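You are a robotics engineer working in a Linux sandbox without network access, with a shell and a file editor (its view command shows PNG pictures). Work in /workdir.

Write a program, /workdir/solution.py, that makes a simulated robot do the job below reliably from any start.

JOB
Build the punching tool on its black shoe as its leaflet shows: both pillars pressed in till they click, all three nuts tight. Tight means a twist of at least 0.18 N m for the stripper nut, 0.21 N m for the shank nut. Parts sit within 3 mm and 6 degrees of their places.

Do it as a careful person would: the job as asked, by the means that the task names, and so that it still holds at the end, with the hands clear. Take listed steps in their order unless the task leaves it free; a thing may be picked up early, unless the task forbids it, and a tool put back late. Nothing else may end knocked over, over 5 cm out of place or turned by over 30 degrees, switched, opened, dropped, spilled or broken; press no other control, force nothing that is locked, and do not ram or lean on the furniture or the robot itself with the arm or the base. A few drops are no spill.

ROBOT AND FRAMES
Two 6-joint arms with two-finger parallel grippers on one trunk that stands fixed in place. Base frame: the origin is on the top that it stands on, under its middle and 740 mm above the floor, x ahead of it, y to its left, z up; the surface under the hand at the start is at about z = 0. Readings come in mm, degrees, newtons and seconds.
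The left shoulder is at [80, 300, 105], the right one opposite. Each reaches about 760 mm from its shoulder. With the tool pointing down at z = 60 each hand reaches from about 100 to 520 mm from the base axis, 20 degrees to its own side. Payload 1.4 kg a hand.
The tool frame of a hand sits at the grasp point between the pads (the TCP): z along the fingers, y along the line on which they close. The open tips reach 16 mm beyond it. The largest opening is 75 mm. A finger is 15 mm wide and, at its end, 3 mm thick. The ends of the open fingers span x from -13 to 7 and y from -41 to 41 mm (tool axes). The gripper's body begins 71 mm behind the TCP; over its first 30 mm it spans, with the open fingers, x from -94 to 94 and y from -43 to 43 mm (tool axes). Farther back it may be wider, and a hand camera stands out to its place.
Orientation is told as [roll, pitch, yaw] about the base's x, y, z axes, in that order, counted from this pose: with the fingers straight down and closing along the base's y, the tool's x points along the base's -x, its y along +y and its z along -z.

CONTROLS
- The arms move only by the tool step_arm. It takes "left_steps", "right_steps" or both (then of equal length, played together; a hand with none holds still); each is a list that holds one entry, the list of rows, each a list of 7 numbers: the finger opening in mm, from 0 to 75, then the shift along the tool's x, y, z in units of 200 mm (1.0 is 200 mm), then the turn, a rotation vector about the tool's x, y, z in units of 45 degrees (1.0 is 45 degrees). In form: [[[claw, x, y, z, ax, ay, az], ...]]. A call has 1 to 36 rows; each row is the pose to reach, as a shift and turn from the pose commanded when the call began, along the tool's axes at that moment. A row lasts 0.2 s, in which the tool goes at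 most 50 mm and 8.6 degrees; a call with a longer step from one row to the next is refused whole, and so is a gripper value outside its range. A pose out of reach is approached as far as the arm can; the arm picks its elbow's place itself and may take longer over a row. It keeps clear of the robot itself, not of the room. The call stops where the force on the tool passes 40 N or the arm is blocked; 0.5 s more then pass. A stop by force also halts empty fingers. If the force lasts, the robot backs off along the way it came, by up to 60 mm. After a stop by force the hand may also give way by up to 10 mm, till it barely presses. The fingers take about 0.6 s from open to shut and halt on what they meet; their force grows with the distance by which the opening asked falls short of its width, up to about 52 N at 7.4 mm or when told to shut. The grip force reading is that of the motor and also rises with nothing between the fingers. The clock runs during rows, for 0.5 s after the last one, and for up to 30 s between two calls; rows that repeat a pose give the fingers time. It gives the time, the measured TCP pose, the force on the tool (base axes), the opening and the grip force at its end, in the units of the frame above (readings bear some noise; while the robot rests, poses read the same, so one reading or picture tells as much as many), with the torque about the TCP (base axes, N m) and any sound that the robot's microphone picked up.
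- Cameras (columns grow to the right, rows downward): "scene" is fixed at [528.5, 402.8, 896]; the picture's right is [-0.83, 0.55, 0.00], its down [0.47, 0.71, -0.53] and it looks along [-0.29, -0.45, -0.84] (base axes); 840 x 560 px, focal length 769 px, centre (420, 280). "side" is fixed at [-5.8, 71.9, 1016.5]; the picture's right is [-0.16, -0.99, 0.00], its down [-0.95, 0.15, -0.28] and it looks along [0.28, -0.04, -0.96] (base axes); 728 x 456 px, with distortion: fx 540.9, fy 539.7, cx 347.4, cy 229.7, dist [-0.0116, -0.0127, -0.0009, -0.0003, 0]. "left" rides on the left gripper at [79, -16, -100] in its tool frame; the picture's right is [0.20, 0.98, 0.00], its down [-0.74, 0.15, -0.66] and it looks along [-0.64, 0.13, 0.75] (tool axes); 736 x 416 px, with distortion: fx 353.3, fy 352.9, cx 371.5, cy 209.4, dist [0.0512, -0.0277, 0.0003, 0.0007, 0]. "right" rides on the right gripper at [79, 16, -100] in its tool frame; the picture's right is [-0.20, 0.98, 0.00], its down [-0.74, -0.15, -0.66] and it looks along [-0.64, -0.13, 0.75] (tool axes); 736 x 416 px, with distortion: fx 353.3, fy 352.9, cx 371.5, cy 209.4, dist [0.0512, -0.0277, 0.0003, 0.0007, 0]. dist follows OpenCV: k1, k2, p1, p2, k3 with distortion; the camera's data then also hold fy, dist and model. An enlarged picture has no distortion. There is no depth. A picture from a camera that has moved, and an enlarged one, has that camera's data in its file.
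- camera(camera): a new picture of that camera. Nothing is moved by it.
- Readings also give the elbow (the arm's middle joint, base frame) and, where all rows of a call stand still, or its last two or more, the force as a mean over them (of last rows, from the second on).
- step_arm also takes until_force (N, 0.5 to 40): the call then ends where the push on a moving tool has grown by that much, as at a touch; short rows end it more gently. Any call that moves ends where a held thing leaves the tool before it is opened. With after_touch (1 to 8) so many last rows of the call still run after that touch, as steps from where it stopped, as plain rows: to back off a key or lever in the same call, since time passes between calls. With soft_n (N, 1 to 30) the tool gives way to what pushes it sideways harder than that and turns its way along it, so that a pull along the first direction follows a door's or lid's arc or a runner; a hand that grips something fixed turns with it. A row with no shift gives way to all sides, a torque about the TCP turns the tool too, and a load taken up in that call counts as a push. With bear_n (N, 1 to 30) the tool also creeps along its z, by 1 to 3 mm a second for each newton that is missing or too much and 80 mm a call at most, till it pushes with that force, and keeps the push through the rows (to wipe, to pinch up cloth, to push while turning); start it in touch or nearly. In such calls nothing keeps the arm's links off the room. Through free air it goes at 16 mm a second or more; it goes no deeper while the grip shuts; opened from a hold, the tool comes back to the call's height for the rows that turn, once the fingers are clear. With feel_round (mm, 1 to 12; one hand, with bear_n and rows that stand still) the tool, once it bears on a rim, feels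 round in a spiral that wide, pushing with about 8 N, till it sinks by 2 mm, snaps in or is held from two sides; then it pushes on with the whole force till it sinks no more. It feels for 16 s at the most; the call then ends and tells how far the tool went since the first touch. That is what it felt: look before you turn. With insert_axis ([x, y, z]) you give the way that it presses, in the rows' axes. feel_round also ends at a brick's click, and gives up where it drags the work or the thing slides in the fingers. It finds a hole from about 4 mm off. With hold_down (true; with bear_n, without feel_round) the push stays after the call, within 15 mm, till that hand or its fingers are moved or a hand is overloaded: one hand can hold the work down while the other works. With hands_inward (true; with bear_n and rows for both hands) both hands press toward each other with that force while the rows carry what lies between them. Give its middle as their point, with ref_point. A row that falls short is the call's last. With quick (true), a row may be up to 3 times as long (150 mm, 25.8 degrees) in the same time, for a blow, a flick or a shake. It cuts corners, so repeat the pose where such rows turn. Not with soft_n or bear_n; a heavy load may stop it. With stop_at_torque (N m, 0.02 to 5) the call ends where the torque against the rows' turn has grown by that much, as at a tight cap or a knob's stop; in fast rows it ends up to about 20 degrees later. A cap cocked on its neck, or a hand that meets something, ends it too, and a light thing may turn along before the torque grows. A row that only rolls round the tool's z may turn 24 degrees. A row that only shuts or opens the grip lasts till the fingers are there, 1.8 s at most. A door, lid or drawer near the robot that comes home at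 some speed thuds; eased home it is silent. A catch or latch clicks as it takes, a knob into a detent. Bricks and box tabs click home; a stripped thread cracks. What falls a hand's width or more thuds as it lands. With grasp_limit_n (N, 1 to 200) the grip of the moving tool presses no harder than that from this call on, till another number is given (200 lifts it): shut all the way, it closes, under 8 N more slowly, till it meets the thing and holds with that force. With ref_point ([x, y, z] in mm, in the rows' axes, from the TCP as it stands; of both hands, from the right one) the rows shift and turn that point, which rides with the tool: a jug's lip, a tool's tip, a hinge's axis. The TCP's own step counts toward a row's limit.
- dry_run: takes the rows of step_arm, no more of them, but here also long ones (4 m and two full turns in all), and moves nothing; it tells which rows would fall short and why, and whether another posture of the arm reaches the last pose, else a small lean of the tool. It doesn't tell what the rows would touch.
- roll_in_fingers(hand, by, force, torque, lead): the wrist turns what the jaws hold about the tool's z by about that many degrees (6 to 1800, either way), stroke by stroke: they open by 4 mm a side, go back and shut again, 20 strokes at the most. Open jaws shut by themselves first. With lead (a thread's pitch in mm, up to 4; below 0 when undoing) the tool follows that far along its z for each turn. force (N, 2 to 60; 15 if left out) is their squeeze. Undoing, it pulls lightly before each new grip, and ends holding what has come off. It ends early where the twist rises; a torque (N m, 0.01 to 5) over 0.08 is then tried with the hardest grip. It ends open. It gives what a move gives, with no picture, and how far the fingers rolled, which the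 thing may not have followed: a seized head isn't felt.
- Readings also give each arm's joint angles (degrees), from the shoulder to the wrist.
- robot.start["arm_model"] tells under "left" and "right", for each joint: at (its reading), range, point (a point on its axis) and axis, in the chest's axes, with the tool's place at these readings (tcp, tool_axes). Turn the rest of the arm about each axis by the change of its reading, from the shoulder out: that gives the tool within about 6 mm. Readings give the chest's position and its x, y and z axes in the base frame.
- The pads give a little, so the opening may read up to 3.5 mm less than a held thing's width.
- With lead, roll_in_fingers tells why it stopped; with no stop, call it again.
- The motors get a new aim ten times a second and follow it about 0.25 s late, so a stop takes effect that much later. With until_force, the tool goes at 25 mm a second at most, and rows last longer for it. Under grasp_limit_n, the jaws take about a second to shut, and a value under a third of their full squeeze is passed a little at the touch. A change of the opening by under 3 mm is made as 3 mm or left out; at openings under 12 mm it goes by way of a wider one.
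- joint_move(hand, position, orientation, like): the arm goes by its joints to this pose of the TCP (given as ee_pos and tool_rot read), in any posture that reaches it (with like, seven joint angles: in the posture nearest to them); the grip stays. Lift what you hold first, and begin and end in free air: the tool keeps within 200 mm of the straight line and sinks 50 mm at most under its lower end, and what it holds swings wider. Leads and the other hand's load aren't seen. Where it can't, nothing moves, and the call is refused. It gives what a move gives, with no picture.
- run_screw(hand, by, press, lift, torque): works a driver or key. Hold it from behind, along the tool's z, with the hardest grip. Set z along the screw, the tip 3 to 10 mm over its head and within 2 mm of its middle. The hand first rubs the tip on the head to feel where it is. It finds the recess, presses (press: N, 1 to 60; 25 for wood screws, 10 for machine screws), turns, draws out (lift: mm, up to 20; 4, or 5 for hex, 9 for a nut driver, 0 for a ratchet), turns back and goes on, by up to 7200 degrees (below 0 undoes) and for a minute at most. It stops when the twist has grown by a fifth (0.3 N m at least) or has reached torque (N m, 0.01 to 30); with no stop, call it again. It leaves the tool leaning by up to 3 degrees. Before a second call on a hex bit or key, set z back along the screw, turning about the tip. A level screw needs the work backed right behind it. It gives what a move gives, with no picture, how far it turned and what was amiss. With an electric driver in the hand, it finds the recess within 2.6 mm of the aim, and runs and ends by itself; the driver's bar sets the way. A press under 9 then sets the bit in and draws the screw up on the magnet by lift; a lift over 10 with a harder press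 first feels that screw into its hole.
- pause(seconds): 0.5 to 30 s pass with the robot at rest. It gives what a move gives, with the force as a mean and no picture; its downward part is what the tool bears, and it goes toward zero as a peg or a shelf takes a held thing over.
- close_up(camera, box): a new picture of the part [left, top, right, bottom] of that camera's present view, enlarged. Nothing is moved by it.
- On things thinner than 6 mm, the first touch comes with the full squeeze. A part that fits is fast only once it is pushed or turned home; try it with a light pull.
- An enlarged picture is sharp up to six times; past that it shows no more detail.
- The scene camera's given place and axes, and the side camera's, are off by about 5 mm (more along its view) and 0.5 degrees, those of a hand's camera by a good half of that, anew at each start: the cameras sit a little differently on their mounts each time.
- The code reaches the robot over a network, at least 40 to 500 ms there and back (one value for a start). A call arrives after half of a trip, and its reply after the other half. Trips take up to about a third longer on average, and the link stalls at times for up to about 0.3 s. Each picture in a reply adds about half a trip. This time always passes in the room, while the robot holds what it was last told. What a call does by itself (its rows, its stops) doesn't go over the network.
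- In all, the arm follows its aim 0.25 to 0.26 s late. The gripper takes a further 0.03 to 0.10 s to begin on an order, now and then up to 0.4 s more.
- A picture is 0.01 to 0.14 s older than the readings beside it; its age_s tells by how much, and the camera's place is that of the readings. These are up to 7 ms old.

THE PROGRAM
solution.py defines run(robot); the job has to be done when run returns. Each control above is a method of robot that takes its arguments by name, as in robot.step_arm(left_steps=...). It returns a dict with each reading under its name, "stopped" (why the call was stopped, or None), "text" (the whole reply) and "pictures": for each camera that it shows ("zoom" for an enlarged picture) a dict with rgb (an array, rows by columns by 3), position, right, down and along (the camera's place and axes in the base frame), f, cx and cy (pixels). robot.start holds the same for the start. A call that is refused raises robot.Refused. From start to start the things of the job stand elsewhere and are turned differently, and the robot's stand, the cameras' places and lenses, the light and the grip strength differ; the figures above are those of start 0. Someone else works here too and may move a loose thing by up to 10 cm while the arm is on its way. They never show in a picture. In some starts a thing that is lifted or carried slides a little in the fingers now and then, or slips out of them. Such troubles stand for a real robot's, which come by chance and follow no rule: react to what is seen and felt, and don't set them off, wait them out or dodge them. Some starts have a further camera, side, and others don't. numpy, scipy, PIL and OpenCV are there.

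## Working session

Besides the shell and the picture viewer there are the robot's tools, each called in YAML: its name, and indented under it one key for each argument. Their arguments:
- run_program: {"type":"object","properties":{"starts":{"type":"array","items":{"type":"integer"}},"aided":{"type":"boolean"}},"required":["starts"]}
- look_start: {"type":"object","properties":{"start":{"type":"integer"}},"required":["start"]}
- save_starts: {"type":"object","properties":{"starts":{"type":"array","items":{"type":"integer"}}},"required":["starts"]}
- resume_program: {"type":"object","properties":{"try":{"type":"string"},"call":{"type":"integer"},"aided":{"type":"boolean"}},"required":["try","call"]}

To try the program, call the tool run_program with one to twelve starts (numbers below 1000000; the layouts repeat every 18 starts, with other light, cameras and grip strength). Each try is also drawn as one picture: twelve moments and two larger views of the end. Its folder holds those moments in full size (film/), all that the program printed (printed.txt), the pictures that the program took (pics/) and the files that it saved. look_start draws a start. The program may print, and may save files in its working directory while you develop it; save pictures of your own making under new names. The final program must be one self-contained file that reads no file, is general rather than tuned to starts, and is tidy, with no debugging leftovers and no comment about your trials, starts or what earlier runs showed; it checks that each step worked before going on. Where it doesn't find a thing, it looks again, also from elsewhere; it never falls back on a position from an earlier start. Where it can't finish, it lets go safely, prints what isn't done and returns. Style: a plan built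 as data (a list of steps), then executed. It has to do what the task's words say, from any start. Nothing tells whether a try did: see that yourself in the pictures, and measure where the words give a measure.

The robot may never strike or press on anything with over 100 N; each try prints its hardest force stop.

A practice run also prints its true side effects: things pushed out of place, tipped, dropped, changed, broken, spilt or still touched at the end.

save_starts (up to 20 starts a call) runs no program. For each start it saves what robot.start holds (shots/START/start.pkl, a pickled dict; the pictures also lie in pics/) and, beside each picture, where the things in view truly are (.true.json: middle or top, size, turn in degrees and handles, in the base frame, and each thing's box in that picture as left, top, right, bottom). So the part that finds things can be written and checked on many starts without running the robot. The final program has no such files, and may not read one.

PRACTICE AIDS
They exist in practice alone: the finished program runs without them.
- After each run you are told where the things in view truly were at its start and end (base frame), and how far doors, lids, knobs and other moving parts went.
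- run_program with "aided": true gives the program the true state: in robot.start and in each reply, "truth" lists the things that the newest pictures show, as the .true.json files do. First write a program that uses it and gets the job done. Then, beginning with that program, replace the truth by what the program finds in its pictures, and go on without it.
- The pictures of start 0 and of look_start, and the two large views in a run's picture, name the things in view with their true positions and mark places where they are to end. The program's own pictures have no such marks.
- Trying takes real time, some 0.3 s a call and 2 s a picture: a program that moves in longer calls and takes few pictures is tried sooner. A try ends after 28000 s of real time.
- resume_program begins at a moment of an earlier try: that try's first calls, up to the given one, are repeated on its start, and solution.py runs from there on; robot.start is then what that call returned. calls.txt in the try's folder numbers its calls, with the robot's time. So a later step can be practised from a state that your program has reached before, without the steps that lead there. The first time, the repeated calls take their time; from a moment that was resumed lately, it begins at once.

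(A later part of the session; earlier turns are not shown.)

```bash
cd /workdir && cat src/d_view.py src/e_arm.py src/f_room.py
```

```text
# ---------------------------------------------------------------- pictures and fitting shapes to them

class Lens:
    """A camera without its picture. pose is the camera's: x right, y down, z ahead."""

    def __init__(self, picture):
        self.f, self.centre = picture['f'], np.array([picture['cx'], picture['cy']]) - .5
        self.size = np.array(picture['rgb'].shape[1::-1])
        axes = np.array([picture['right'], picture['down'], picture['along']]).T
        self.pose = self.given = pose_of(Rotation.from_matrix(axes).as_matrix(), picture['position'])
        self.screens = []  # (shape, its pose from the camera, margin) of the robot's own parts

    def project(self, points):
        """Pixels of points that are given in the camera's frame."""
        return self.f * points[..., :2] / np.maximum(points[..., 2:], 1.) + self.centre

    def box_round(self, points, margin):
        """The part of the picture, for a close-up, that holds the points and margin mm round them."""
        pixels = self.project(points)
        low, high = pixels.min(0).clip(0, self.size), pixels.max(0).clip(0, self.size)
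        span = high - low + 2 * margin * self.f / max(np.median(points[:, 2]), 50)
        half = self.size / 2 * np.clip((span / self.size).max(), 1 / 6, 1)
        middle = ((low + high) / 2).clip(half, self.size - half)
        return np.rint(np.r_[middle - half, middle + half]).astype(int).tolist()

    def shows(self, points, screens=(), border=3, whole=False):
        pixels = self.project(points)
        seen = (points[:, 2] > 10) & ((pixels > border) & (pixels < self.size - 1 - border)).all(1)
        for shape, pose, margin in () if whole else [*self.screens, *screens]:
            if seen.any():
                back = inv(pose)
                seen[seen] = ~shape.hides(back[:3, 3], carry(back, points[seen]), margin)
        return seen

    def outline(self, shape, pose, screens=(), whole=False):
        """The visible edge points of a shape at a pose (from the camera), their pixels and normals."""
        points, tangents = shape.edges(inv(pose)[:3, 3])
        ahead = carry(pose, points)
        seen = slice(None) if whole else self.shows(ahead, screens)
        points, ahead, tangents = points[seen], ahead[seen], tangents[seen] @ pose[:3, :3].T
        along = tangents[:, :2] - ahead[:, :2] * tangents[:, 2:] / ahead[:, 2:]
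        keep = norm(along, axis=1) > .25
        return points[keep], ahead[keep], unit(along[keep, ::-1] * [-1, 1])


def cells_of(pixels, scale, chart):
    """Rows and columns of the pixels in a chart that has cells of scale x scale pixels and a rim of one cell."""
    cells = np.rint((pixels - scale // 2) / scale + 1).astype(int)
    return cells[..., 1].clip(0, chart.shape[0] - 1), cells[..., 0].clip(0, chart.shape[1] - 1)


class View(Lens):
    """One picture, free of distortion."""

    def __init__(self, picture):
        super().__init__(picture)
        rgb = picture['rgb']
        if picture.get('dist') is not None:
            lens = np.array([[self.f, 0, self.centre[0]], [0, picture['fy'], self.centre[1]], [0, 0, 1]])
            plain = lens.copy()
            plain[1, 1] = self.f
            rgb = cv2.undistort(rgb, lens, np.array(picture['dist'], float), None, plain)
        self.image = np.log(rgb.astype(np.float32) + 14)
        self.answers = {}

    def find_edges(self, pixels, normals, reach):
        """For each pixel, the offset along its normal to the likeliest edge, and that edge's clearness."""
        stride = max(1., reach / 14)
        count = int(np.ceil(reach / stride)) + 3
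        image = self.blurred(.6 * round(stride) + .15)
        offsets = np.arange(-count, count + 1) * stride
        grid = (pixels[:, None, None] + offsets[:, None, None] * normals[:, None, None]
                + np.arange(-3, 4)[:, None] * stride * (normals[:, ::-1] * [1, -1])[:, None, None])
        grid = grid.reshape(len(pixels), -1, 2).astype(np.float32)
        samples = cv2.remap(image, grid, None, cv2.INTER_LINEAR, borderMode=cv2.BORDER_REPLICATE)
        profile = samples.reshape(len(pixels), len(offsets), -1, 3).mean(2)
        slope = norm(profile[:, 2:] - profile[:, :-2], axis=2)
        before, middle, after = slope[:, :-2], slope[:, 1:-1], slope[:, 2:]
        floor = max(.045, 2.2 * np.percentile(slope, 30))
        clear = np.where((middle >= before) & (middle > after), middle ** 2 / (middle ** 2 + floor ** 2), 0)
        offsets = offsets[2:-2]
        best = np.argmax(clear * middle ** .25 * np.exp(-.7 * (offsets / reach) ** 2), 1)
        pick = np.arange(len(pixels)), best
        bend = np.minimum(before[pick] - 2 * middle[pick] + after[pick], -1e-6)
        return offsets[best] + stride * np.clip((before[pick] - after[pick]) / (2 * bend), -.5, .5), clear[pick]

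    def blurred(self, sigma):
        if sigma not in self.answers:
            self.answers[sigma] = cv2.GaussianBlur(self.image, (0, 0), sigma)
        return self.answers[sigma]

    def has_colour(self, colour, zoom):
        """A chart of the pixels that have this colour; steel also has to shine out of its surroundings."""
        red, green, blue = cv2.split(self.blurred(1.15))
        tints = np.dstack([green, red - green, green - blue])
        off = tints - np.median(tints[:len(tints) // 2:5, ::5], (0, 1)) - colour
        same = (abs(off[..., 0]) < .65) & (norm(off[..., 1:], axis=2) < .1 + .3 * norm(colour[1:]))
        if colour is STEEL:
            same &= cv2.morphologyEx(green, cv2.MORPH_TOPHAT, np.ones((int(28 * zoom),) * 2)) > .14
        return np.pad(same.astype(np.float32), 1)

    def edge_maps(self, scale):
        """How clearly an edge runs through each cell of scale x scale pixels, for 8 directions."""
        if ('edges', scale) not in self.answers:
            image = cv2.GaussianBlur(self.image, (0, 0), .55 * scale + .25)
            image = image[scale // 2::scale, scale // 2::scale]
            gx, gy = (cv2.Sobel(image, cv2.CV_32F, k, 1 - k) / 4 for k in (1, 0))
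            floor = max(.08, 2.5 * float(np.median(norm(gx, axis=2))))
            maps = []
            for angle in np.arange(8) * np.pi / 8:
                cos, sin = np.float32(np.cos(angle)), np.float32(np.sin(angle))
                across = ((gx * cos + gy * sin) ** 2).sum(2)
                along = ((gy * cos - gx * sin) ** 2).sum(2)
                clear = (across - 2 * along).clip(0) / (across + along + floor ** 2)
                maps.append(np.pad(clear - .5 * cv2.blur(clear, (11, 11)), 1))
            self.answers['edges', scale] = np.array(maps, np.float32)
        return self.answers['edges', scale]

    def edge_score(self, pixels, normals, scale):
        """Looks up the edge maps; pixels outside the picture count as no edge."""
        direction = np.rint(np.arctan2(normals[..., 1], normals[..., 0]) * 8 / np.pi).astype(int) % 8
        maps = self.edge_maps(scale)
        return maps[direction, *cells_of(pixels, scale, maps[0])]

    def best_slide(self, outlines, reach):
        """The shift in the picture, of up to reach pixels, that lays the outlines best on its edges."""
        pixels = self.project(np.vstack([o[1] for o in outlines]))
        normals = np.vstack([o[2] for o in outlines])
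        if len(pixels) < 8:
            return np.zeros(2)
        thin, scale = 1 + len(pixels) // 260, int(np.clip(reach // 22, 2, 6))
        steps = np.arange(-int(reach / scale), int(reach / scale) + 1) * scale
        slides = np.stack(np.meshgrid(steps, steps), -1).reshape(-1, 2)
        score = self.edge_score(pixels[::thin] + slides[:, None], normals[::thin], scale).mean(1)
        return slides[np.argmax(score * (1 - .2 * (norm(slides, axis=1) / reach) ** 2))].astype(float)


def sides(pixels):
    """Splits the points of an outline lengthwise into two halves."""
    offsets = pixels - pixels.mean(0)
    return np.array_split(np.argsort(offsets @ np.linalg.svd(offsets, full_matrices=False)[2][1]), 2)


class Sighting:
    """A shape in a view; place(x) gives its pose from the camera for the unknowns x."""

    def __init__(self, view, shape, screens, place):
        self.view, self.shape, self.place, self.screens = view, shape, place, screens
        self.support, self.count = 0., 0  # the share of its outline's points that lie on edges, and their number
        self.weaker_side = 0.  # that share on the side of the outline where it is less

    def outline(self, x):
        return self.view.outline(self.shape, self.place(x), self.screens)

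    def equations(self, x, reach, slide=None):
        """Rows of the linearised fit in mm: their gradients, misses and clearness."""
        view, pose = self.view, self.place(x)
        points, ahead, normals = self.outline(x)
        self.count, self.support, self.weaker_side = len(points), 0., 0.
        if len(points) < 4:
            return np.zeros((0, len(x))), np.zeros(0), np.zeros(0), np.zeros(0)
        size = ahead[:, 2] / view.f
        if slide is None:
            miss, clear = view.find_edges(view.project(ahead), normals, max(2., reach / np.median(size)))
        else:
            miss, clear = normals @ slide, np.ones(len(points))
        push = np.c_[normals, -np.sum(normals * ahead[:, :2], 1) / ahead[:, 2]] @ pose[:3, :3]
        back = inv(pose)
        change = np.array([back @ self.place(x + step) - np.eye(4) for step in np.eye(len(x)) * 1e-5]) * 1e5
        twist = np.c_[change[:, :3, 3], change[:, 2, 1], change[:, 0, 2], change[:, 1, 0]]
        hits = clear * (abs(miss) < np.maximum(1.2, .5 / size))
        self.support, self.weaker_side = hits.mean(), min(hits[side].mean() for side in sides(view.project(ahead)))
        return np.c_[push, np.cross(points, push)] @ twist.T, miss * size, clear, np.hypot(.2, .5 * size)


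NARROW = (3., 2., 1.2, .8, .6)
WIDE = (6., 4.5, *NARROW)


def fit(sightings, start, spread, search=0., reaches=NARROW):
    """Moves the unknowns till the shapes lie on the pictures' edges.

    spread is how uncertain the start is (deviations or a covariance), search how far in mm the
    shapes may lie from it in the pictures. Gives the unknowns and their covariance.
    """
    start = np.array(start, float)
    prior = inv(np.diag(np.square(spread)) if np.ndim(spread) == 1 else spread)
    x, known = start, prior
    for reach in ([None] if search else []) + list(reaches):
        slides = {}
        for view in {s.view for s in sightings} if reach is None else ():
            outlines = [s.outline(x) for s in sightings if s.view is view]
            depths = np.concatenate([o[1][:, 2] for o in outlines])
            if len(depths):
                slides[view] = view.best_slide(outlines, search * view.f / np.median(depths))
        rows = [s.equations(x, reach, slides.get(s.view)) for s in sightings]
        share = np.concatenate([np.full(len(r[1]), 25 / (25 + len(r[1]))) for r in rows])
        gradient, miss, clear, noise = (np.concatenate(column) for column in zip(*rows))
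        step = np.zeros(len(x))
        for narrowing in (1., .6, .4, .3):
            scale = np.maximum(noise, (reach or 8.) * narrowing)
            left = miss - gradient @ step
            weight = share * clear / (1 + (left / scale) ** 2) ** 2 / np.maximum(noise, .4 * scale) ** 2
            known = prior + gradient.T @ (weight[:, None] * gradient)
            step = np.linalg.solve(known, prior @ (start - x) + gradient.T @ (weight * miss))
        x = x + step
    for sighting in sightings:
        sighting.equations(x, .6)
    return x, inv(known)



class FixedCamera:
    def __init__(self, robot, name):
        self.name, self.lens = name, Lens(robot.start['pictures'][name])
        self.eye = self.lens.given

    def locate(self, view):
        view.pose = self.eye


# ---------------------------------------------------------------- driving an arm

FRICTION_LAG = np.array([.15, .2, .25, .25, .2, .17]) * DEG
STIFFNESS = np.array([80, 80, 80, 40, 10, 10])  # N m a radian
PLAY = np.array([.11, 0, 0, 0, 0, 0]) * DEG
ERROR_USUAL = np.r_[np.zeros(6), np.array([0, .05, .3, .2]) * DEG, np.zeros(5)]
ERROR_SPREAD = np.r_[np.array([.5, .7, .7, 2, 2, 2, .04, .05, .2, .2]) * DEG, 7, 7, 2, .6 * DEG, .6 * DEG]
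LINK_WEIGHTS = [(1, (0, 0, 130), -11.8 * UP), (2, (-45, 0, 130), -9.8 * UP), (3, (0, 0, 40), -4.4 * UP),
                (4, (0, 0, 20), -3.9 * UP), (5, (-35, 0, -95), -6.9 * UP)]
UPPER_ARM_SHAPE = Shape(99.).lathe([(48, -30), (48, UPPER_ARM + 40)])
FOREARM_SHAPE = Shape(99.).lathe([(45, -30), (45, FOREARM[1] + 30)], x=-55)


def joint_torques(q, loads):
    """What these loads (link, place on it, force in N) put on each joint, in N m."""
    frames = links(np.eye(4), q)
    out = np.zeros(np.shape(q))
    for link, place, force in loads:
        point = carry(frames[link], np.array([place]))[..., 0, :]
        for joint, axis in enumerate((2, 1, 1, 1, 0, 2)[:link + 1]):
            frame = frames[min(joint, 4)]
            out[..., joint] += np.sum(np.cross(point - frame[..., :3, 3], force) * frame[..., :3, axis], -1) / 1000
    return out


GUARDED_HAND = np.vstack([beads((-84, -36, -69), (-13, -36, -69), (-13, 36, -69), (-84, 36, -69), radius=25, pitch=40),
                          beads((-20, -25, -35), (-20, 25, -35), radius=18, pitch=60),
                          [(-8, -21, 6, 6), (-8, 21, 6, 6), (-44, 0, -140, 21)]])
GUARDED_POLE = np.vstack([[(0, 0, 38, 55)], beads((-2, 0, 80), (-142, 0, 460), radius=32, pitch=35)])
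GUARDED_FOOT = beads((0, -75, -95), (0, 75, -95), radius=54, pitch=35)
GUARDED_TURRET = np.vstack([[(25, 0, 0, 48)], beads((0, 0, -90), (0, 0, 27), radius=45, pitch=30)])
GUARDED_UPPER_ARM = beads((-4, 0, 35), (-4, 0, 260), radius=48, pitch=35)


def guard_room(side, motors):
    """About how many mm the hand has left before the robot stops it short of its own body."""
    def placed(frame, balls):
        return carry(frame, balls[:, :3]), balls[:, 3]

    def apart(one, other):
        squares = sum((one[0][..., :, None, k] - other[0][..., None, :, k]) ** 2 for k in range(3))
        return (np.sqrt(squares) - one[1][:, None] - other[1]).min((-1, -2))

    shoulder = shift(*SHOULDERS[side])
    turret, upper, _, wrist, _, tool = links(shoulder, motors)
    hand = placed(tool, np.vstack([GUARDED_HAND, (78, CAMERA_Y[side], -113, 17)]))
    wrist = placed(wrist, np.array([(0, 0, 45, 42)]))
    trunk = placed(np.eye(4), GUARDED_POLE), placed(turret, GUARDED_TURRET)
    return np.min([apart(*pair) for pair in itertools.product((hand, wrist), trunk)]
                  + [apart(hand, placed(upper, GUARDED_UPPER_ARM)), apart(hand, placed(shoulder, GUARDED_FOOT))], 0)


class Arm:
    """One arm. Its readings are off by errors: six joint offsets, four sags, its base's shift and lean."""

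    def __init__(self, robot, name):
        self.robot, self.name = robot, name
        self.errors, self.given_base = ERROR_USUAL, shift(*SHOULDERS[name])
        self.held = self.grasp = None  # the thing in the fingers, and the way it is held
        self.hold = self.gripped = None  # its pose in the tool frame: as last seen, and as it was gripped
        self.heard = ''
        self.barred = np.zeros((0, 6))  # joint angles that the robot has turned down
        self.motors, self.slack = None, np.zeros(6)  # slack: where the links lie within their gears' play
        self.take_in(robot.start)
        self.aim, self.opening = self.motors, 75.
        self.lens = Lens(robot.start['pictures'][name])
        self.mount = self.given_mount = inv(self.reading) @ self.lens.given

    def take_in(self, reply):
        roll, pitch, yaw = np.radians(reply[self.name + '_tool_rot'])
        self.take_reading(shift(*reply[self.name + '_ee_pos'])
                          @ turn('z', yaw) @ turn('y', pitch) @ turn('x', roll) @ TOOL_DOWN)
        self.width, self.force = reply[self.name + '_width'], np.array(reply[self.name + '_force'])
        self.heard += ' '.join(re.findall('heard: .*', reply.get('text', '')))
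        return reply

    def take_reading(self, pose):
        self.reading = pose
        self.turn_motors(joints_for(self.given_base, pose))
        if self.held:
            self.held.pose = self.tool @ self.hold

    def turn_motors(self, motors):
        if self.motors is not None:
            self.slack = np.clip(self.slack + self.motors - motors, -PLAY, PLAY)
        self.motors = motors

    def error(self, q, errors=None):
        errors = self.errors if errors is None else errors
        return errors[:6] + np.r_[0, errors[6:10], 0] * joint_torques(q, LINK_WEIGHTS)

    def spare(self, q):
        """By how many radians the arm is clear of its ends, its own body and what is barred, at true joint angles."""
        motors = q - self.errors[:6]
        spare = np.array(np.minimum(joint_room(q) + 2 * DEG, joint_room(motors)))
        near = spare > -9 * DEG
        barred = norm(q[near][:, None] - self.barred, axis=2).min(1, initial=9) - 4 * DEG
        spare[near] = np.min([spare[near], barred, (2 + guard_room(self.name, motors[near]) / 3) * DEG], 0)
        return spare

    def base_for(self, errors):
        return self.given_base @ nudge(np.r_[errors[10:], 0])

    @property
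    def base(self):
        return self.base_for(self.errors)

    @property
    def joints(self):
        return self.motors + self.slack + self.error(self.motors)

    @property
    def tool(self):
        return forward(self.base, self.joints)

    @property
    def eye(self):
        return self.tool @ self.mount

    def lens_at(self, q):
        """The hand's camera as it would stand at these joint angles."""
        lens = copy.copy(self.lens)
        lens.pose = forward(self.base, q) @ self.mount
        lens.screens = [(hand_shape(round(self.width)), inv(self.mount), 6.)]
        return lens

    def locate(self, view):
        """Gives a new picture of the hand's camera its true pose."""
        self.take_reading(view.given @ inv(self.given_mount))
        view.pose = self.eye

    def screens(self, camera):
        """The arm's own parts as they may hide things from a camera."""
        frames = inv(camera) @ np.array(links(self.base, self.joints))
        return [(UPPER_ARM_SHAPE, frames[1], 0.), (FOREARM_SHAPE, frames[2], 0.),
                (hand_shape(round(self.width)), frames[5], 1.5)]

    def rows(self, aims, opening):
        """The robot's argument that takes the motors to these angles, row by row."""
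        steps = [step_of(pose) for pose in inv(forward(self.base, self.aim)) @ forward(self.base, aims)]
        for before, step in zip(steps, steps[1:]):
            if norm(step[3:] - before[3:]) > np.pi:
                step[3:] -= 2 * np.pi * unit(step[3:])
        return {self.name + '_steps': [[[float(opening), *(step[:3] / 200).tolist(), *(step[3:] / (45 * DEG)).tolist()]
                                        for step in steps]]}

    def vet(self, aims):
        """Asks the robot, without moving, whether it would go through these motor angles with the fingers as they are."""
        aims = aims[np.unique(np.linspace(0, len(aims) - 1, 36).round().astype(int))]
        answer = self.robot.dry_run(**self.rows(aims, self.opening))['text']
        short = re.search(r'fall short: rows? (\d+)', answer)
        if short:
            barred = aims[[int(short[1]) - 1] + [-1] * ('no clear posture' in answer)]
            self.barred = np.vstack([self.barred, barred + self.error(barred)])
            raise Barred(f'the {self.name} arm cannot go that way')

    def play(self, aims, opening=None, **options):
        """Sends one row for each set of motor angles."""
        opening = self.opening if opening is None else opening
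        reply = self.robot.step_arm(**self.rows(aims, opening), **options)
        for aim in () if reply['stopped'] else aims[:-2]:
            self.turn_motors(aim)
        self.take_in(reply)
        self.opening = opening
        gave_way = reply['stopped'] or 'out of reach' in reply['text'] or 'bear_n' in options
        self.aim = self.motors if gave_way else aims[-1]
        if self.held and self.width < self.grasp.width - 7:
            raise Trouble(f'the {self.held.kind.name} has slipped out of the fingers')
        return reply

    def aims_for(self, path, stride, swivel=7. * DEG, bearing=0.):
        """Motor angles along a path of true joint angles, at most stride mm and swivel apart.

        They allow for friction and a held part's weight, and let that part or the fingertips bear down by some newtons.
        """
        path = np.array(path)
        path = np.vstack([self.motors + self.slack, path - self.error(path - self.error(path))])
        fine = np.vstack([np.linspace(a, b, 12, endpoint=False) for a, b in zip(path, path[1:])] + [path[-1]])
        poses = forward(self.base, fine)
        moves = inv(poses[:-1]) @ poses[1:]
        effort = np.maximum(norm(moves[:, :3, 3], axis=1) / stride,
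                            Rotation.from_matrix(moves[:, :3, :3]).magnitude() / swivel)
        effort = np.r_[0, np.cumsum(effort + 1e-9)]
        marks = np.linspace(0, effort[-1], int(effort[-1] * 1.04) + 2)[1:]
        aims = np.stack([np.interp(marks, effort, column) for column in fine.T], 1)
        point = carry(self.hold, self.held.kind.middle[None])[0] if self.held else (0, 0, 16)
        weight = 9.8 * self.held.kind.mass if self.held else 0.
        droop = joint_torques(aims, [(5, point, (bearing - weight) * UP)]) / STIFFNESS
        return aims - droop + (FRICTION_LAG + PLAY) * np.tanh(np.diff(aims, axis=0, prepend=path[:1]) / (.05 * DEG))

    def follow(self, path, stride, opening=None):
        """Goes along true joint angles in free air. A miss at the end shows how the robot's command has drifted."""
        if opening is not None and abs(opening - self.opening) > 1:
            self.grip(opening)
        aims = self.aims_for(path, stride)
        self.vet(aims)
        for first in range(0, len(aims), 36):
            reply = self.play(aims[first:first + 36])
            if reply['stopped'] or abs(self.motors - aims[:first + 36][-1]).max() > 4 * DEG:
                self.reset_aim()
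                raise Trouble(f"the {self.name} arm was stopped on its way ({reply['stopped']})")
        self.aim = self.aim + .6 * np.clip(self.joints - path[-1], -DEG, DEG)

    def line_to(self, goal):
        """True joint angles along the straight way to a tool pose."""
        start = self.tool
        step = step_of(inv(start) @ goal)
        count = 1 + int(norm(step[:3]) / 12 + norm(step[3:]) / .15)
        path = joints_for(self.base, np.array([start @ nudge(step * k / count) for k in range(1, count + 1)]))
        if not (self.spare(path) > min(self.spare(self.joints), 0) - 1.5 * DEG).all():
            raise NoWay(f'the {self.name} arm cannot reach along its way')
        return path

    def slide(self, goal, stride=15.):
        self.follow(self.line_to(goal), stride)

    def draw_off(self, goal, stride):
        """Slides towards a pose in free air, as far as the arm can."""
        start = self.tool
        for share in (1, .75, .5, .25):
            with contextlib.suppress(NoWay):
                return self.slide(start @ nudge(share * step_of(inv(start) @ goal)), stride)

    def grip(self, opening, **options):
        return self.play(self.aim[None], opening, **options)

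    def reset_aim(self):
        """After a touch the robot's command is unknown; a move by joints to where it stands sets it."""
        angles = Rotation.from_matrix((self.reading @ TOOL_DOWN)[:3, :3]).as_euler('xyz', degrees=True)
        self.aim = self.motors
        with contextlib.suppress(self.robot.Refused):
            self.take_in(self.robot.joint_move(hand=self.name, position=self.reading[:3, 3].tolist(),
                                               orientation=angles.tolist()))



# ---------------------------------------------------------------- keeping clear of things

@functools.cache
def hand_balls(side, *openings):
    """Balls that fill the fingers at each of these openings, the gripper and its camera, in the tool frame."""
    finger = np.vstack([
        beads((4, 4, -10), (5, 1.4, 14.6), (-4.4, 1.4, 14.6), (-24, 1.4, -10), (-31, 1.4, -20), radius=1.4, pitch=5),
        beads((5, 6, -11), (5, 3.6, 2), (-14, 3.6, 2), (-25, 6, -11), radius=1.4, pitch=7),
        beads((2, 6, -22), (-30, 6, -22), radius=5.5, pitch=9),
        beads((0, 9, -36), (-40, 9, -36), radius=8.5, pitch=12),
        beads((-3, 12, -54), (-62, 12, -54), radius=13, pitch=16)])
    finger = np.vstack([finger + [0, opening / 2, 0, 0] for opening in openings])
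    eye = CAMERA_Y[side]
    body = [beads((-82, y, z), (-2, y, z), radius=18, pitch=20) for y in (-31, 0, 31) for z in (-74, -92)]
    return np.vstack([finger, finger * [1, -1, 1, 1], *body, [(84, eye, -107, 25)],
                      beads((-10, 0, -125), (70, eye, -115), radius=15, pitch=20),
                      beads((-44, 0, -120), (-44, 0, -166), radius=42, pitch=30)])


ARM_BALLS = [(1, beads((0, 0, 165), (0, 0, UPPER_ARM), radius=48, pitch=50)),
             (2, beads((-45, 0, 0), (FOREARM[0], 0, FOREARM[1]), radius=42, pitch=50)),
             (3, np.array([(0, 0, 45, 50.)]))]


def load_balls(kind):
    """Balls that fill a part, in its own frame."""
    half = kind.size / 2
    if kind.round:
        radius = min(half[0], half[2])
        return beads((0, 0, radius / 2), (0, 0, 2 * kind.middle[2] - radius / 2), radius=half[0], pitch=8)
    edge = min(half[2], 8)
    x, y = half[:2] - edge / 2
    return beads((x, y, edge), (-x, y, edge), (-x, -y, edge), (x, -y, edge), (x, y, edge), radius=edge, pitch=14)


def body_balls(arm, q, *openings, load=None):
    """Centres and radii of the balls that fill an arm at joint angles q; load is (kind, hold)."""
    frames = links(arm.base, q)
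    groups = [(frames[k], balls) for k, balls in [(5, hand_balls(arm.name, *map(round, openings))), *ARM_BALLS]]
    if load:
        groups.append((frames[5] @ load[1], load_balls(load[0])))
    return (np.concatenate([carry(frame, balls[:, :3]) for frame, balls in groups], -2),
            np.concatenate([balls[:, 3] for _, balls in groups]))


def gaps(centres, radii, things, cap=30.):
    """For each ball its distance from the nearest of the things, up to cap."""
    radii = np.broadcast_to(radii, centres.shape[:-1])
    out = np.full(radii.shape, cap)
    flat, reach = centres.reshape(-1, 3), radii.max() + cap
    low, high = flat.min(0) - reach, flat.max(0) + reach
    for thing in things:
        corners = thing.corners
        first, last = corners.min(0), corners.max(0)
        if (first < high).all() and (last > low).all():
            near = (np.maximum(first - centres, centres - last).max(-1) < radii + cap)
            gap = thing.kind.shape.distance(carry(inv(thing.pose), centres[near])) - radii[near]
            out[near] = np.minimum(out[near], gap)
    return out


def find_way(arm, goal, room, rng, margin=14.):
    """Joint angles to pass on the way to a goal so that room(path) keeps a margin, save near the ends."""
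    start = arm.joints
    ends = room(np.array([start, goal])) - 1.5

    def clear(a, b):
        path = np.linspace(a, b, 3 + int(abs(b - a).max() / (2.2 * DEG)))
        need = np.minimum(margin, np.minimum(ends[0] + 2 * margin * abs(path - start).max(1),
                                             ends[1] + 2 * margin * abs(path - goal).max(1)))
        return all((room(path[k::3]) >= need[k::3]).all() for k in (1, 2, 0))

    if clear(start, goal):
        return [goal]
    trees = [[[start]], [[goal]]]
    for attempt in range(250):
        grown, other = trees[attempt % 2], trees[1 - attempt % 2]
        branch = grown[rng.integers(len(grown)) if attempt > 12 else 0]
        span = rng.uniform(.3, 1.) * (1 + attempt / 60)
        via = (branch[-1] + rng.uniform(0, .5) * (other[0][0] - branch[-1])
               + span * (np.array([0, -14, -6, 0, 0, 0]) + rng.normal(size=6) * [5, 7, 9, 12, 8, 10]) * DEG)
        via = via.clip(JOINT_LOW + 6 * DEG, JOINT_HIGH - 6 * DEG)
        if not clear(branch[-1], via):
            continue
        grown.append(branch + [via])
        for twig in sorted(other, key=lambda twig: len(twig) + norm(twig[-1] - via))[:3]:
            if clear(via, twig[-1]):
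                way = (grown[-1] + twig[::-1])[::1 if attempt % 2 == 0 else -1]
                for k in range(len(way) - 2, 0, -1):
                    if clear(way[k - 1], way[k + 1]):
                        del way[k]
                return way[1:]
    if margin > 10:
        return find_way(arm, goal, room, rng, margin / 2)
    raise NoWay('no clear way for the arm')
```

```bash
cd /workdir && cat src/g_cell.py src/h_grasp.py src/i_route.py
```

```text
# ---------------------------------------------------------------- the work place: moving and looking

SEEN, SURE = .42, .54  # the share of its edges that a picture has to bear out for a known thing, and for a new one
PARKED = {'left': np.array([20, -45, 115, 70, 0, 0]) * DEG, 'right': np.array([-20, -45, 115, 70, 0, 0]) * DEG}


def about(point, step):
    """A step of six numbers along the base's axes, turning about a point."""
    return shift(*point) @ nudge(step) @ shift(*-point)


def backed_off(tool, rise):
    """Where the hand waits before it goes in to a grasp: above it, and back along its fingers."""
    return shift(z=.4 * rise) @ tool @ shift(z=-.6 * rise)


def on_table(stance, x, y, yaw):
    return shift(x, y) @ turn('z', yaw) @ stance


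def levelled(thing):
    """The pose nearest to the thing's own in which it rests on the table."""
    if thing.propped:
        return thing.pose
    stance = min(thing.kind.stances, key=lambda stance: abs(stance[2, 2] - thing.pose[2, 2]))
    heading = thing.pose[:3, 0 if abs(stance[2, 2]) > .9 else 2]
    pose = on_table(stance, 0, 0, np.arctan2(heading[1], heading[0]))
    return shift(*(thing.middle - Thing(thing.kind, pose).middle)[:2]) @ pose


def ways_to_rest(thing, sway):
    """Poses that a thing may truly be in, turned by up to sway, each with the point that it is propped about.

    A squat part may rest any way round. A long one may lie end for end, or have one end propped up on a neighbour.
    """
    kind, pose = thing.kind, levelled(Thing(thing.kind, thing.pose))
    middle = Thing(kind, pose).middle
    if kind.round and kind.size[2] < 50 and not thing.propped:
        return [(on_table(stance, *middle[:2], yaw * DEG), None)
                for stance in kind.stances for yaw in range(0, 360, 10 if stance is kind.lying else 360)]
    steps = int(sway * kind.size.max() / 5) * (thing.on_its_side or not kind.round)
    yaws = np.linspace(-sway, sway, 2 * steps + 1) * (steps > 0)
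    if not thing.on_its_side:
        return [(about(middle, [0, 0, 0, 0, 0, yaw]) @ levelled(thing), thing.middle if thing.propped else None)
                for yaw in yaws]
    ways = []
    for yaw in np.r_[yaws, yaws + np.pi]:
        flat = about(middle, [0, 0, 0, 0, 0, yaw]) @ pose
        ways.append((flat, None))
        for sign in (-1, 1) if kind.size[2] > 60 else ():
            end = middle + sign * flat[:3, 2] * kind.size[2] / 2
            ways.append((about(end, np.r_[0, 0, 0, .22 * sign * np.cross(UP, flat[:3, 2])]) @ flat, end))
    return ways


def open_table(view, things):
    """A chart, in cells of 5 pixels, of where the view shows the table free of the robot and these things."""
    rows, columns = np.mgrid[2:view.size[1]:5, 2:view.size[0]:5]
    rays = np.c_[(np.c_[columns.ravel(), rows.ravel()] - view.centre) / view.f, np.ones(rows.size)]
    points = rays * ((2 - view.pose[2, 3]) / np.minimum(rays @ view.pose[2, :3], -.2))[:, None]
    screens = [(thing.kind.shape, inv(view.pose) @ thing.pose, 2.) for thing in things]
    return np.pad(view.shows(points, screens, 0).reshape(rows.shape), 1)


def patch_miss(view, thing, free):
    """By what share a thing's outline and the patch of its colour under it differ, where the view is free."""
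    def filled(cells):
        chart = np.zeros(free.shape, np.uint8)
        return (cv2.fillConvexPoly(chart, cv2.convexHull(cells.astype(np.int32)), 1) if len(cells) else chart) > 0

    ahead = view.outline(thing.kind.shape, inv(view.pose) @ thing.pose, whole=True)[1]
    inside = filled(np.c_[cells_of(view.project(ahead), 5, free)[::-1]])
    coloured = free & (np.pad(view.has_colour(thing.kind.colour, 1)[3:-1:5, 3:-1:5], 1) > 0)
    patches = cv2.connectedComponents(cv2.dilate(coloured.astype(np.uint8), None))[1]
    patch = filled(np.argwhere(coloured & np.isin(patches, patches[inside & coloured]))[:, ::-1])
    return (free & (inside ^ patch)).sum() / (inside | patch).sum()


class Cell:
    """The robot and what is known of the things round it."""

    def __init__(self, robot):
        self.robot, self.rng = robot, np.random.default_rng(0)
        self.arms = [Arm(robot, name) for name in SHOULDERS]
        self.cameras = [FixedCamera(robot, name) for name in ('side', 'scene') if name in robot.start['pictures']]
        self.anchor = None  # the shoe's place, as a mean over many views
        self.things = [Thing(POLE, np.eye(4))] + [Thing(FOOT, shift(*at[:2])) for at in SHOULDERS.values()]
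        self.shoe_in_doubt = False
        self.last_seen = None  # where the part that has gone missing was
        self.fences = {SIDE_FENCE: shift(y=-490), BACKDROP: shift(x=400), UNSEEN: np.eye(4)}  # the arms keep out

    def all_of(self, kind):
        return [thing for thing in self.things if thing.kind is kind]

    def fitted(self, kind=None):
        return [thing for thing in self.things if thing.seat is not None and kind in (None, thing.kind)]

    def loose(self):
        return [thing for thing in self.things if thing.kind.grips and thing.seat is None]

    def all_but(self, thing):
        fences = [Thing(kind, pose) for kind, pose in self.fences.items()]
        return [other for other in self.things if other is not thing] + fences

    def lose(self, thing):
        """Forgets a part that is not where it was thought to be, so that it is looked for."""
        self.things.remove(thing)
        self.last_seen = thing.middle

    @property
    def shoe(self):
        return self.all_of(SHOE)[0]

    def other(self, arm):
        return self.arms[arm is self.arms[0]]

    def move_thing(self, thing, pose):
        """Sets a thing's pose; what is fitted on the shoe goes along with it."""
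        thing.pose = pose
        for part in self.fitted() if thing.kind is SHOE else ():
            part.pose = pose @ part.seat

    # ------------------------------------------------------------ moving

    def room(self, arm, opening):
        """Gives a function that tells for joint angles how far the arm is from everything, its ends too."""
        things = self.all_but(arm.held)
        load = arm.held and (arm.held.kind, arm.hold)
        other = self.other(arm)
        far, far_radii = body_balls(other, other.joints, 75)
        far, far_radii = far[far_radii > 12], far_radii[far_radii > 12]

        def room(q):
            centres, radii = body_balls(arm, q, opening, load=load)
            gap = np.minimum(gaps(centres, radii, things), centres[..., 2] - radii).min(-1)
            big = radii > 8
            apart = norm(centres[..., big, None, :] - far, axis=-1) - radii[big, None] - far_radii
            return np.min([gap, apart.min((-1, -2)) - 15, 3 * arm.spare(q) / DEG], 0)
        return room

    def travel(self, arm, goal, opening=None):
        """Takes the arm through free air to these joint angles."""
        opening = arm.opening if opening is None else opening
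        room = self.room(arm, arm.width if arm.held else max(opening, arm.width))
        for _ in range(8):
            if not arm.spare(goal) > 0:
                break
            with contextlib.suppress(Barred):
                return arm.follow(find_way(arm, goal, room, self.rng), 30. if arm.held else 42., opening)
        raise Barred(f'the {arm.name} arm cannot get to where it is needed')

    def retreat(self, arm):
        """Draws the hand straight out from between things."""
        for _ in range(5):
            if self.room(arm, arm.width)(arm.joints[None])[0] < 10 and arm.tool[2, 3] < 200:
                arm.draw_off(shift(z=20) @ arm.tool if arm.held else backed_off(arm.tool, 25), 10)

    def park(self, arm):
        if abs(arm.joints - PARKED[arm.name]).max() > 5 * DEG:
            arm.barred = arm.barred[norm(arm.barred - PARKED[arm.name], axis=1) > 8 * DEG]
            self.travel(arm, PARKED[arm.name])

    # ------------------------------------------------------------ looking

    def snap(self, camera, points=None, margin=0.):
        """A close-up of the points, or the whole view, from an arm's camera or from a fixed one."""
        box = [0, 0, *camera.lens.size.tolist()]
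        if points is not None:
            box = camera.lens.box_round(carry(inv(camera.eye), points), margin)
        view = View(self.robot.close_up(camera=camera.name, box=box)['pictures']['zoom'])
        camera.locate(view)
        view.screens = [screen for arm in self.arms for screen in arm.screens(view.pose)]
        return view

    def screens(self, view, thing):
        """The other things that may hide a part of this one."""
        eye, back = view.pose[:3, 3], inv(view.pose)
        way = unit(thing.middle - eye)
        return [(other.kind.shape, back @ other.pose, .5) for other in self.things if other is not thing
                and norm(np.cross(other.middle - eye, way)) < (norm(other.kind.size) + norm(thing.kind.size)) / 2]

    def match(self, views, thing, spread, search, pose=None, pivot=None):
        """Fits a thing (the shoe with all that is on it) to the views: its pose, covariance and support."""
        pose = thing.pose if pose is None else pose
        pivot, sightings = Thing(thing.kind, pose).middle if pivot is None else pivot, []
        group = [(thing, pose)] + [(part, pose @ part.seat) for part in self.fitted() if thing.kind is SHOE]
        for view, (part, at) in itertools.product(views, group):
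            sightings.append(Sighting(view, part.kind.shape, self.screens(view, part),
                                      lambda x, at=at, back=inv(view.pose): back @ about(pivot, x) @ at))
        reaches = NARROW if max(search, spread[2]) < 7 else WIDE if search else (16., 12., 9., *WIDE)
        x, covariance = fit(sightings, np.zeros(6), spread, search, reaches)
        support = sum(s.support * s.count for s in sightings) / max(sum(s.count for s in sightings), 30)
        if thing.kind.grips or thing.kind is RACK:  # the edge of something else must not pass for the whole
            support = min(support, sightings[0].weaker_side + (.25 if thing.kind.grips else .1))
        return about(pivot, x) @ pose, covariance, support

    def likely_rests(self, view, thing, doubt):
        """A few rough poses for each way in which a thing may rest within doubt mm, with their points of propping."""
        back, screens, starts = inv(view.pose), self.screens(view, thing), collections.defaultdict(list)
        steps = np.arange(-doubt, doubt + .1, 1.5)
        slides = np.stack(np.meshgrid(steps, steps, 0.), -1).reshape(-1, 3)
        scale = max(2, round(1.3 * view.f / norm(thing.middle - view.pose[:3, 3])))
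        for pose, pivot in ways_to_rest(thing, doubt / 50):
            _, points, normals = view.outline(thing.kind.shape, back @ pose, screens)
            pixels = view.project(points[::2] + (slides @ back[:3, :3].T)[:, None])
            scores = view.edge_score(pixels, normals[::2], scale).sum(1) / (len(points) + 40)
            starts[pivot is None, round(pose[2, 2])] += [
                (scores[k], shift(*slides[k]) @ pose, None if pivot is None else pivot + slides[k])
                for k in np.argsort(-scores)[:3]]
        return [start[1:] for way in starts.values() for start in sorted(way, key=lambda start: -start[0])[:5]]

    def settle(self, view, thing, doubt):
        """Fits a resting thing that is known within doubt mm: its support, its pose and whether it is propped."""
        free, fits = thing.kind.colour is YELLOW and open_table(view, set(self.things) - {thing}), []
        for pose, pivot in self.likely_rests(view, thing, doubt):
            propped = pivot is not None
            spread = [3, 3, 4 if propped and not thing.on_its_side else .8, *[.07 if propped else .012] * 2, .05]
            pose, _, support = self.match([view], thing, spread, 0, pose, pivot)
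            fitted = Thing(thing.kind, pose)
            if thing.kind.colour is YELLOW:  # a spring's coils have edges for almost any outline
                support += .08 - patch_miss(view, fitted, free)
            raised = fitted.middle[2] - Thing(thing.kind, levelled(fitted)).middle[2]
            fits.append((support + .08 * (pose[2, 2] < -.9) - .08 * propped, pose, propped and raised > 4))
        return max(fits, key=lambda fit: fit[0])

    def look_at(self, arm, thing, doubt, enough=SEEN):
        """Measures anew where a thing rests, which is known within doubt mm. Tells whether it is there."""
        support, pose, propped = self.settle(self.snap(arm, thing.corners, doubt + 4), thing, doubt)
        others = [other for other in self.things if other is not thing and other.seat is None
                  and other.kind not in (SHOE, RACK if thing.kind is PUNCH else PUNCH)]
        there = support > enough and not Thing(thing.kind, pose).overlaps(others)
        if there:
            thing.propped = propped
            self.move_thing(thing, pose)
        return there

    def look_round(self, arm, thing, points):
        """Measures a part's neighbours that are near these points, from where the hand has just seen the part."""
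        for other in self.loose() + self.all_of(RACK):
            if other is not thing and gaps(points, 0., [other]).min() < 14:
                self.look_at(arm, other, 6, SURE)

    def find_shoe(self, view):
        """Measures the shoe as this hand sees it now; the arm's errors make that differ a little from its anchor."""
        self.move_thing(self.shoe, self.anchor)
        spread = [5, 5, 4, .02, .02, .02]
        rough = max((self.match([view], self.shoe, spread, search) for search in (6, 15)), key=lambda fit: fit[2])
        pose, covariance, support = self.match([view], self.shoe, np.divide(spread, 2), 0, rough[0])
        if support < SEEN:
            self.shoe_in_doubt = True
            raise Trouble('the shoe is not where it was')
        self.move_thing(self.shoe, pose)
        if np.trace(covariance[:3, :3]) < .2:
            self.anchor = self.anchor @ nudge(step_of(inv(self.anchor) @ pose) * [.3, .3, 0, 0, 0, .3])

    def follow_shoe(self, view):
        """Corrects the shoe's place after a short move of the hand, from the little that it may see of it now."""
        pose, _, support = self.match([view], self.shoe, [.7, .7, .1, .001, .001, .002], 3)
        if support > SEEN:
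            self.move_thing(self.shoe, pose)

    def check_seat(self, arm, thing, lead_in, doubts):
        """Tells whether it is now sure that a part is on its seat, or stuck above it and so loose again.

        One view may mistake the height, so doubts collects how high it seemed to be stuck, and seen from where.
        """
        view = self.snap(arm, np.vstack([self.shoe.corners, thing.corners]), 6)
        self.find_shoe(view)
        fits = [self.match([view], thing, [.7, .7, 2, .015, .015, .015], 0, shift(z=rise) @ thing.pose)
                for rise in range(0, lead_in + 6, 4)]
        rises = [pose[2, 3] - thing.pose[2, 3] for pose, _, _ in fits]
        best = np.argmax([support - .15 * (rise > 3.5) for (_, _, support), rise in zip(fits, rises)])
        pose, _, support = fits[best]
        if support < SEEN or rises[best] < 3.5:
            return support > SEEN
        sight = thing.middle - view.pose[:3, 3]
        if any(abs(rise - rises[best]) < 5 and angle_between(sight, other) > 20 * DEG for rise, other in doubts):
            thing.pose, thing.seat, thing.propped = pose, None, True
        doubts.append((rises[best], sight))
        return thing.seat is None

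    def lookouts(self, arm, suits):
        """Joint angles, well clear of everything, at which the pose of the hand's camera suits."""
        q = self.rng.uniform(JOINT_LOW + 7 * DEG, JOINT_HIGH - 7 * DEG, (60000, 6)) * [.4, 1, 1, 1, .7, 1]
        q[:, 0] += -25 * DEG if arm.name == 'left' else 25 * DEG
        tools = forward(arm.base, q)
        keep = (tools[:, 2, 3] > 100) & (tools[:, 2, 2] < -.2) & (joint_room(q) > 6 * DEG)
        q = q[keep][suits(tools[keep] @ arm.mount)][:500]
        return q[self.room(arm, arm.width)(q) > 22] if len(q) else q

    def viewpoints(self, arm, point, near, far):
        """Joint angles at which the hand's camera has a point in plain view, from near to far mm away."""
        def suits(cameras):
            sight = point - cameras[:, :3, 3]
            ahead = np.einsum('nij,ni->nj', cameras[:, :3, :3], unit(sight))
            return ((near < norm(sight, axis=1)) & (norm(sight, axis=1) < far) & (unit(sight)[:, 2] < -.6)
                    & (ahead[:, 2] > .85) & (abs(ahead[:, 1] + .27) < .12))
        return self.lookouts(arm, suits)

    # ------------------------------------------------------------ calibrating

    def calibrate_mount(self, arm):
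        """Finds where the hand's camera truly sits, from the outlines of the fingers."""
        view = self.snap(arm)
        view.screens = []
        fingers = copy.copy(hand_shape(arm.width))
        fingers.hulls = []
        sighting = Sighting(view, fingers, (), lambda x: inv(arm.given_mount @ nudge(x)))
        x, _ = fit([sighting], np.zeros(6), [3, 3, 3, .005, .005, .005], search=9)
        arm.mount = arm.given_mount @ nudge(x)
        return sighting.support

    def calibrate(self, arm, records, count=7):
        """Looks at the shoe from several sides and works out the errors of the arm's readings."""
        choices = self.viewpoints(arm, self.shoe.middle, 190, 310)
        choices = choices[np.argsort(forward(arm.base, choices)[:, 2, 2])[:max(2 * count, len(choices) * 2 // 3)]]
        taken = [choices[np.argmin(norm(choices - arm.joints, axis=1))]]
        while len(taken) < count:
            taken.append(choices[np.argmax(norm((choices[:, None] - taken) * [2, 1, 1, 1.5, 1.5, .7], axis=2).min(1))])
        known = len(records)
        while taken:
            try:
                self.travel(arm, taken.pop(int(np.argmin(abs(np.array(taken) - arm.joints).max(1)))))
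            except NoWay:
                continue
            doubt = 40. if len(records) - known < 2 else 18.
            view = self.snap(arm, self.shoe.corners, doubt)
            pose, covariance, support = self.match([view], self.shoe, [doubt] * 3 + [.06] * 3, doubt)
            if support > .5:
                frame = inv(view.pose) @ shift(*Thing(SHOE, pose).middle)
                records.append((arm, arm.motors + arm.slack, inv(view.pose) @ pose, frame, covariance))
                self.solve_errors(records)
        if len(records) - known < count - 2:
            raise Trouble(f'the {arm.name} hand does not see the shoe')

    def solve_errors(self, records):
        """The errors of both arms and the shoe's place that explain the recorded sightings best."""
        def misses(x):
            shoe = on_table(SHOE.standing, *x[30:])
            out = [(x[:30] - np.tile(ERROR_USUAL, 2)) / np.tile(ERROR_SPREAD, 2), (x[30:] - start[30:]) / [15, 15, .1]]
            for arm, motors, seen, frame, covariance in records:
                errors = x[:15] if arm is self.arms[0] else x[15:30]
                camera = forward(arm.base_for(errors), motors + arm.error(motors, errors)) @ arm.mount
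                miss = step_of(inv(frame) @ inv(camera) @ shoe @ inv(seen) @ frame)
                out.append(np.linalg.solve(np.linalg.cholesky(covariance + np.diag([.3, .3, .3, 8e-6, 8e-6, 8e-6])), miss))
            return np.concatenate(out)

        pose = self.shoe.pose
        start = np.r_[self.arms[0].errors, self.arms[1].errors, pose[:2, 3], np.arctan2(pose[1, 0], pose[0, 0])]
        x = least_squares(misses, start, loss='soft_l1', f_scale=2., x_scale='jac', max_nfev=12).x
        self.arms[0].errors, self.arms[1].errors = x[:15], x[15:30]
        self.anchor = on_table(SHOE.standing, *x[30:])
        self.move_thing(self.shoe, self.anchor)
        for foot, arm in zip(self.all_of(FOOT), self.arms):
            foot.pose = shift(*arm.base[:2, 3])
        return misses(x)


# ---------------------------------------------------------------- choosing grasps

APPROACH, HOVER = 50., 15.
# How the open fingers may come round a part: their opening beyond its width, their offset from its middle,
# and by how much a finger's back may brush a neighbour of a lying part.
ENTRIES = [(20, 0, 0), (13, 0, 0), (8, 0, 0), (8, -3, 0), (8, 3, 0), (8, -3, 3.5), (8, 3, 3.5)]


class Grasp:
    """A way to hold a kind of part: at one of its grips or aside from it, leaning about the line of closing."""

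    def __init__(self, kind, height, width, depth, tilt, aside=0.):
        self.kind, self.width, self.tilt, self.aside = kind, width, tilt, aside
        along, across = (aside, 0) if kind.round else (0, aside)
        tips = 1.5 + depth * abs(np.cos(tilt)) + 6 * abs(np.sin(tilt))  # they must not stick out beyond the part
        height = max(height + along, tips) if np.cos(tilt) > -.01 else min(height + along, kind.size[2] - tips)
        self.hand = shift(x=across, z=height) @ turn('y', tilt) @ TOOL_DOWN @ shift(z=depth - 16)


@functools.cache
def grasps_for(kind):
    """All grasps in which the hand touches the part with its pads alone."""
    tilts = np.arange(-135, 136, 5 if kind is SHANK else 7.5) * DEG
    holds = [(grip, 0) for grip in kind.grips] + [(kind.grips[0], aside) for aside in kind.asides]
    grasps = [Grasp(kind, *grip, tilt, aside) for (grip, aside), tilt in itertools.product(holds, tilts)]

    def fits(grasp):
        balls = hand_balls('left', grasp.width + 2)
        return (kind.shape.distance(carry(grasp.hand, balls[:, :3])) > balls[:, 3]).all()
    return list(filter(fits, grasps))


def crowding(arm, q, things, openings, offset, brush):
    """What the nearness of other things costs, for pairs of joint angles and the hand offset along its closing."""
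    centres, radii = body_balls(arm, q, *openings)
    centres += offset * forward(arm.base, q)[..., None, :3, 1]
    gap, floor = gaps(centres, radii, things), centres[..., 2] - radii
    fingers = gap[..., radii < 6].min((0, 2))
    body = np.minimum(gap, floor)[..., radii > 6].min((0, 2))
    cost = 4 * np.exp(-fingers.clip(0) / 2.5) - fingers.clip(-9, 0) + 4 * np.exp(-body.clip(0) / 7)
    return np.where((fingers > .3 - brush) & (body > 2) & (floor.min((0, 2)) > .2), cost, np.inf)


class Options:
    """How well an arm can hold a part at a pose, for each grasp and each spin round the part's axis.

    rise is how far the hand has to move off from there: straight up if it carries the part.
    """

    def __init__(self, arm, grasps, pose, things, rise, carried):
        kind, upright = grasps[0].kind, abs(pose[2, 2]) > .9
        spins = np.arange(0, 360, 15 if kind.round and upright else 180) * DEG
        if not upright:
            spins = (spins + np.array([[0], [-15], [15]]) * DEG).ravel()
        tools = pose @ turn('z', spins) @ np.array([grasp.hand for grasp in grasps])[:, None]
        ends = [shift(z=z) @ tools for z in (kind.drop / 2, rise)] if carried else [tools, backed_off(tools, rise)]
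        q = joints_for(arm.base, np.array(ends))
        spare = arm.spare(q).min(0)
        within_reach = (spare > 2 * DEG) & (tools[..., 2, 2] < -.1)
        widths = np.array([[grasp.width] for grasp in grasps])
        entries = np.array([(9, 0, 0)] if carried else ENTRIES[:-2] if upright else ENTRIES)
        costs = np.full((len(entries), *spare.shape), np.inf)
        for (cost, (play, offset, brush)), width in itertools.product(zip(costs, entries), np.unique(widths)):
            least = 8 / play + abs(offset) + 3 * brush
            live = within_reach & (widths == width) & (costs.min(0) > least)
            if live.any():
                cost[live] = least + crowding(arm, q[:, live], things, (width, width + play), offset, brush)
        play, offset, _ = np.moveaxis(entries[costs.argmin(0)], -1, 0)
        self.tools, self.opening = tools @ shift(y=offset), widths + play
        self.detour = np.nan_to_num(abs(q[1] - arm.joints).max(-1))
        self.cost = (costs.min(0) + 3 * np.exp(-spare.clip(0) / (6 * DEG)) + 2 * (1 + tools[..., 2, 2])
                     + 12 * tools[..., 2, 1] ** 2 + 6 * (1 + (tools @ arm.mount)[..., 2, 2]) ** 2)
        self.best = self.cost.min(1)


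# ---------------------------------------------------------------- planning a part's way

RELAY_COST, EASY = 3., 8.


class Station:
    """A pose on a part's way, with what it costs each arm to hold the part there in each grasp."""

    def __init__(self, cell, thing, pose, rise=APPROACH, carried=False, seat=None):
        self.pose, self.seat = pose, seat
        grasps, others = grasps_for(thing.kind), cell.all_but(thing)
        self.costs = np.array([Options(arm, grasps, pose, others, rise, carried).best for arm in cell.arms])
        self.costs += [np.inf if grasp.aside and carried else abs(grasp.aside) / 30 for grasp in grasps]


class Leg:
    """The best way to carry a part from one station to another in one grasp."""

    def __init__(self, cell, thing, start, end):
        total = start.costs + end.costs
        arm, grasp = np.unravel_index(np.argmin(total), total.shape)
        self.thing, self.end, self.cost = thing, end, total[arm, grasp]
        self.arm, self.grasp = cell.arms[arm], grasps_for(thing.kind)[grasp]


def free_rests(cell, thing, tilt=0.):
    """Poses on the table for a part held at this tilt: in three zones, for each heading, where it has most room."""
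    kind, balls, rests = thing.kind, load_balls(thing.kind), []
    lies = kind.lying is not None and (kind.size[2] > 50 or thing.pose[2, 2] < .9 or abs(tilt) > 35 * DEG)
    short = 7.5 * DEG * (thing.pose[2, 2] < -.9)  # from its head, the hand cannot turn a part quite onto its side
    stances = [(yaw, about(kind.lying[2, 3] * UP, [0, 0, 0, 0, short, 0]) @ kind.lying)
               for yaw in range(0, 360, 45) if lies]
    stances += [(yaw, kind.standing) for yaw in ([0] if kind.round else range(0, 180, 45)) if kind.size[2] < 50]
    border = max((rack.corners[:, 1].max() + 50 for rack in cell.all_of(RACK)), default=100)  # of the work place
    for (yaw, stance), zone in itertools.product(stances, (-300, -110, 80)):
        x, y = np.mgrid[150:441:20, zone - 90:zone + 91:20].reshape(2, -1)
        poses = on_table(stance, x, y, yaw * DEG)
        centres = carry(poses, balls[:, :3])
        gap = np.minimum(gaps(centres, balls[:, 3], cell.all_but(thing), 60.), border - centres[..., 1]).min(1)
        best = np.argmax(gap - .08 * np.hypot(x - 300, y - zone))
        if gap[best] > 20:
            rests.append(poses[best])
    return rests


def first_leg(cell, things, seats, lead_in):
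    """How to begin the cheapest way of one of the parts to one of the seats, with up to two rests."""
    starts = [Station(cell, thing, levelled(thing)) for thing in things]
    ends = [Station(cell, things[0], cell.shoe.pose @ seat, lead_in + HOVER, True, seat) for seat in seats]
    ways = [[Leg(cell, thing, start, end)] for thing, start in zip(things, starts) for end in ends]

    def cost(way):
        return sum(leg.cost + RELAY_COST for leg in way) - RELAY_COST

    for thing, start in zip(things, starts):
        if min(map(cost, ways)) > EASY and np.isfinite(start.costs).any():
            rests = [Station(cell, thing, pose) for pose in free_rests(cell, thing)]
            firsts = [Leg(cell, thing, start, rest) for rest in rests]
            lasts = [min((Leg(cell, thing, rest, end) for end in ends), key=lambda leg: leg.cost) for rest in rests]
            for (first, one), (other, last) in itertools.product(zip(firsts, rests), zip(rests, lasts)):
                ways.append([first, last] if one is other else [first, Leg(cell, thing, one, other), last])
    best = min(ways, key=cost)
    if not np.isfinite(cost(best)):
        raise NoWay(f'there is no way to bring the {things[0].kind.name} to its seat')
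    return best[0]


def next_leg(cell, things, seats, lead_in):
    """The next carry towards a seat; a neighbour that leans on one of the parts or hems them in goes first."""
    def gap(other):
        balls = load_balls(other.kind)
        return gaps(carry(other.pose, balls[:, :3]), balls[:, 3], things, 60.).min()

    neighbours = sorted((other for other in cell.loose() if other not in things and gap(other) < 60), key=gap)
    if not any(other.propped and gap(other) < 3 for other in neighbours):
        with contextlib.suppress(NoWay):
            return first_leg(cell, things, seats, lead_in)
    for other in neighbours:
        start = Station(cell, other, levelled(other))
        legs = [Leg(cell, other, start, Station(cell, other, pose)) for pose in free_rests(cell, other)]
        if any(np.isfinite(leg.cost) for leg in legs):
            return min(legs, key=lambda leg: leg.cost)
    return first_leg(cell, things, seats, lead_in)
```

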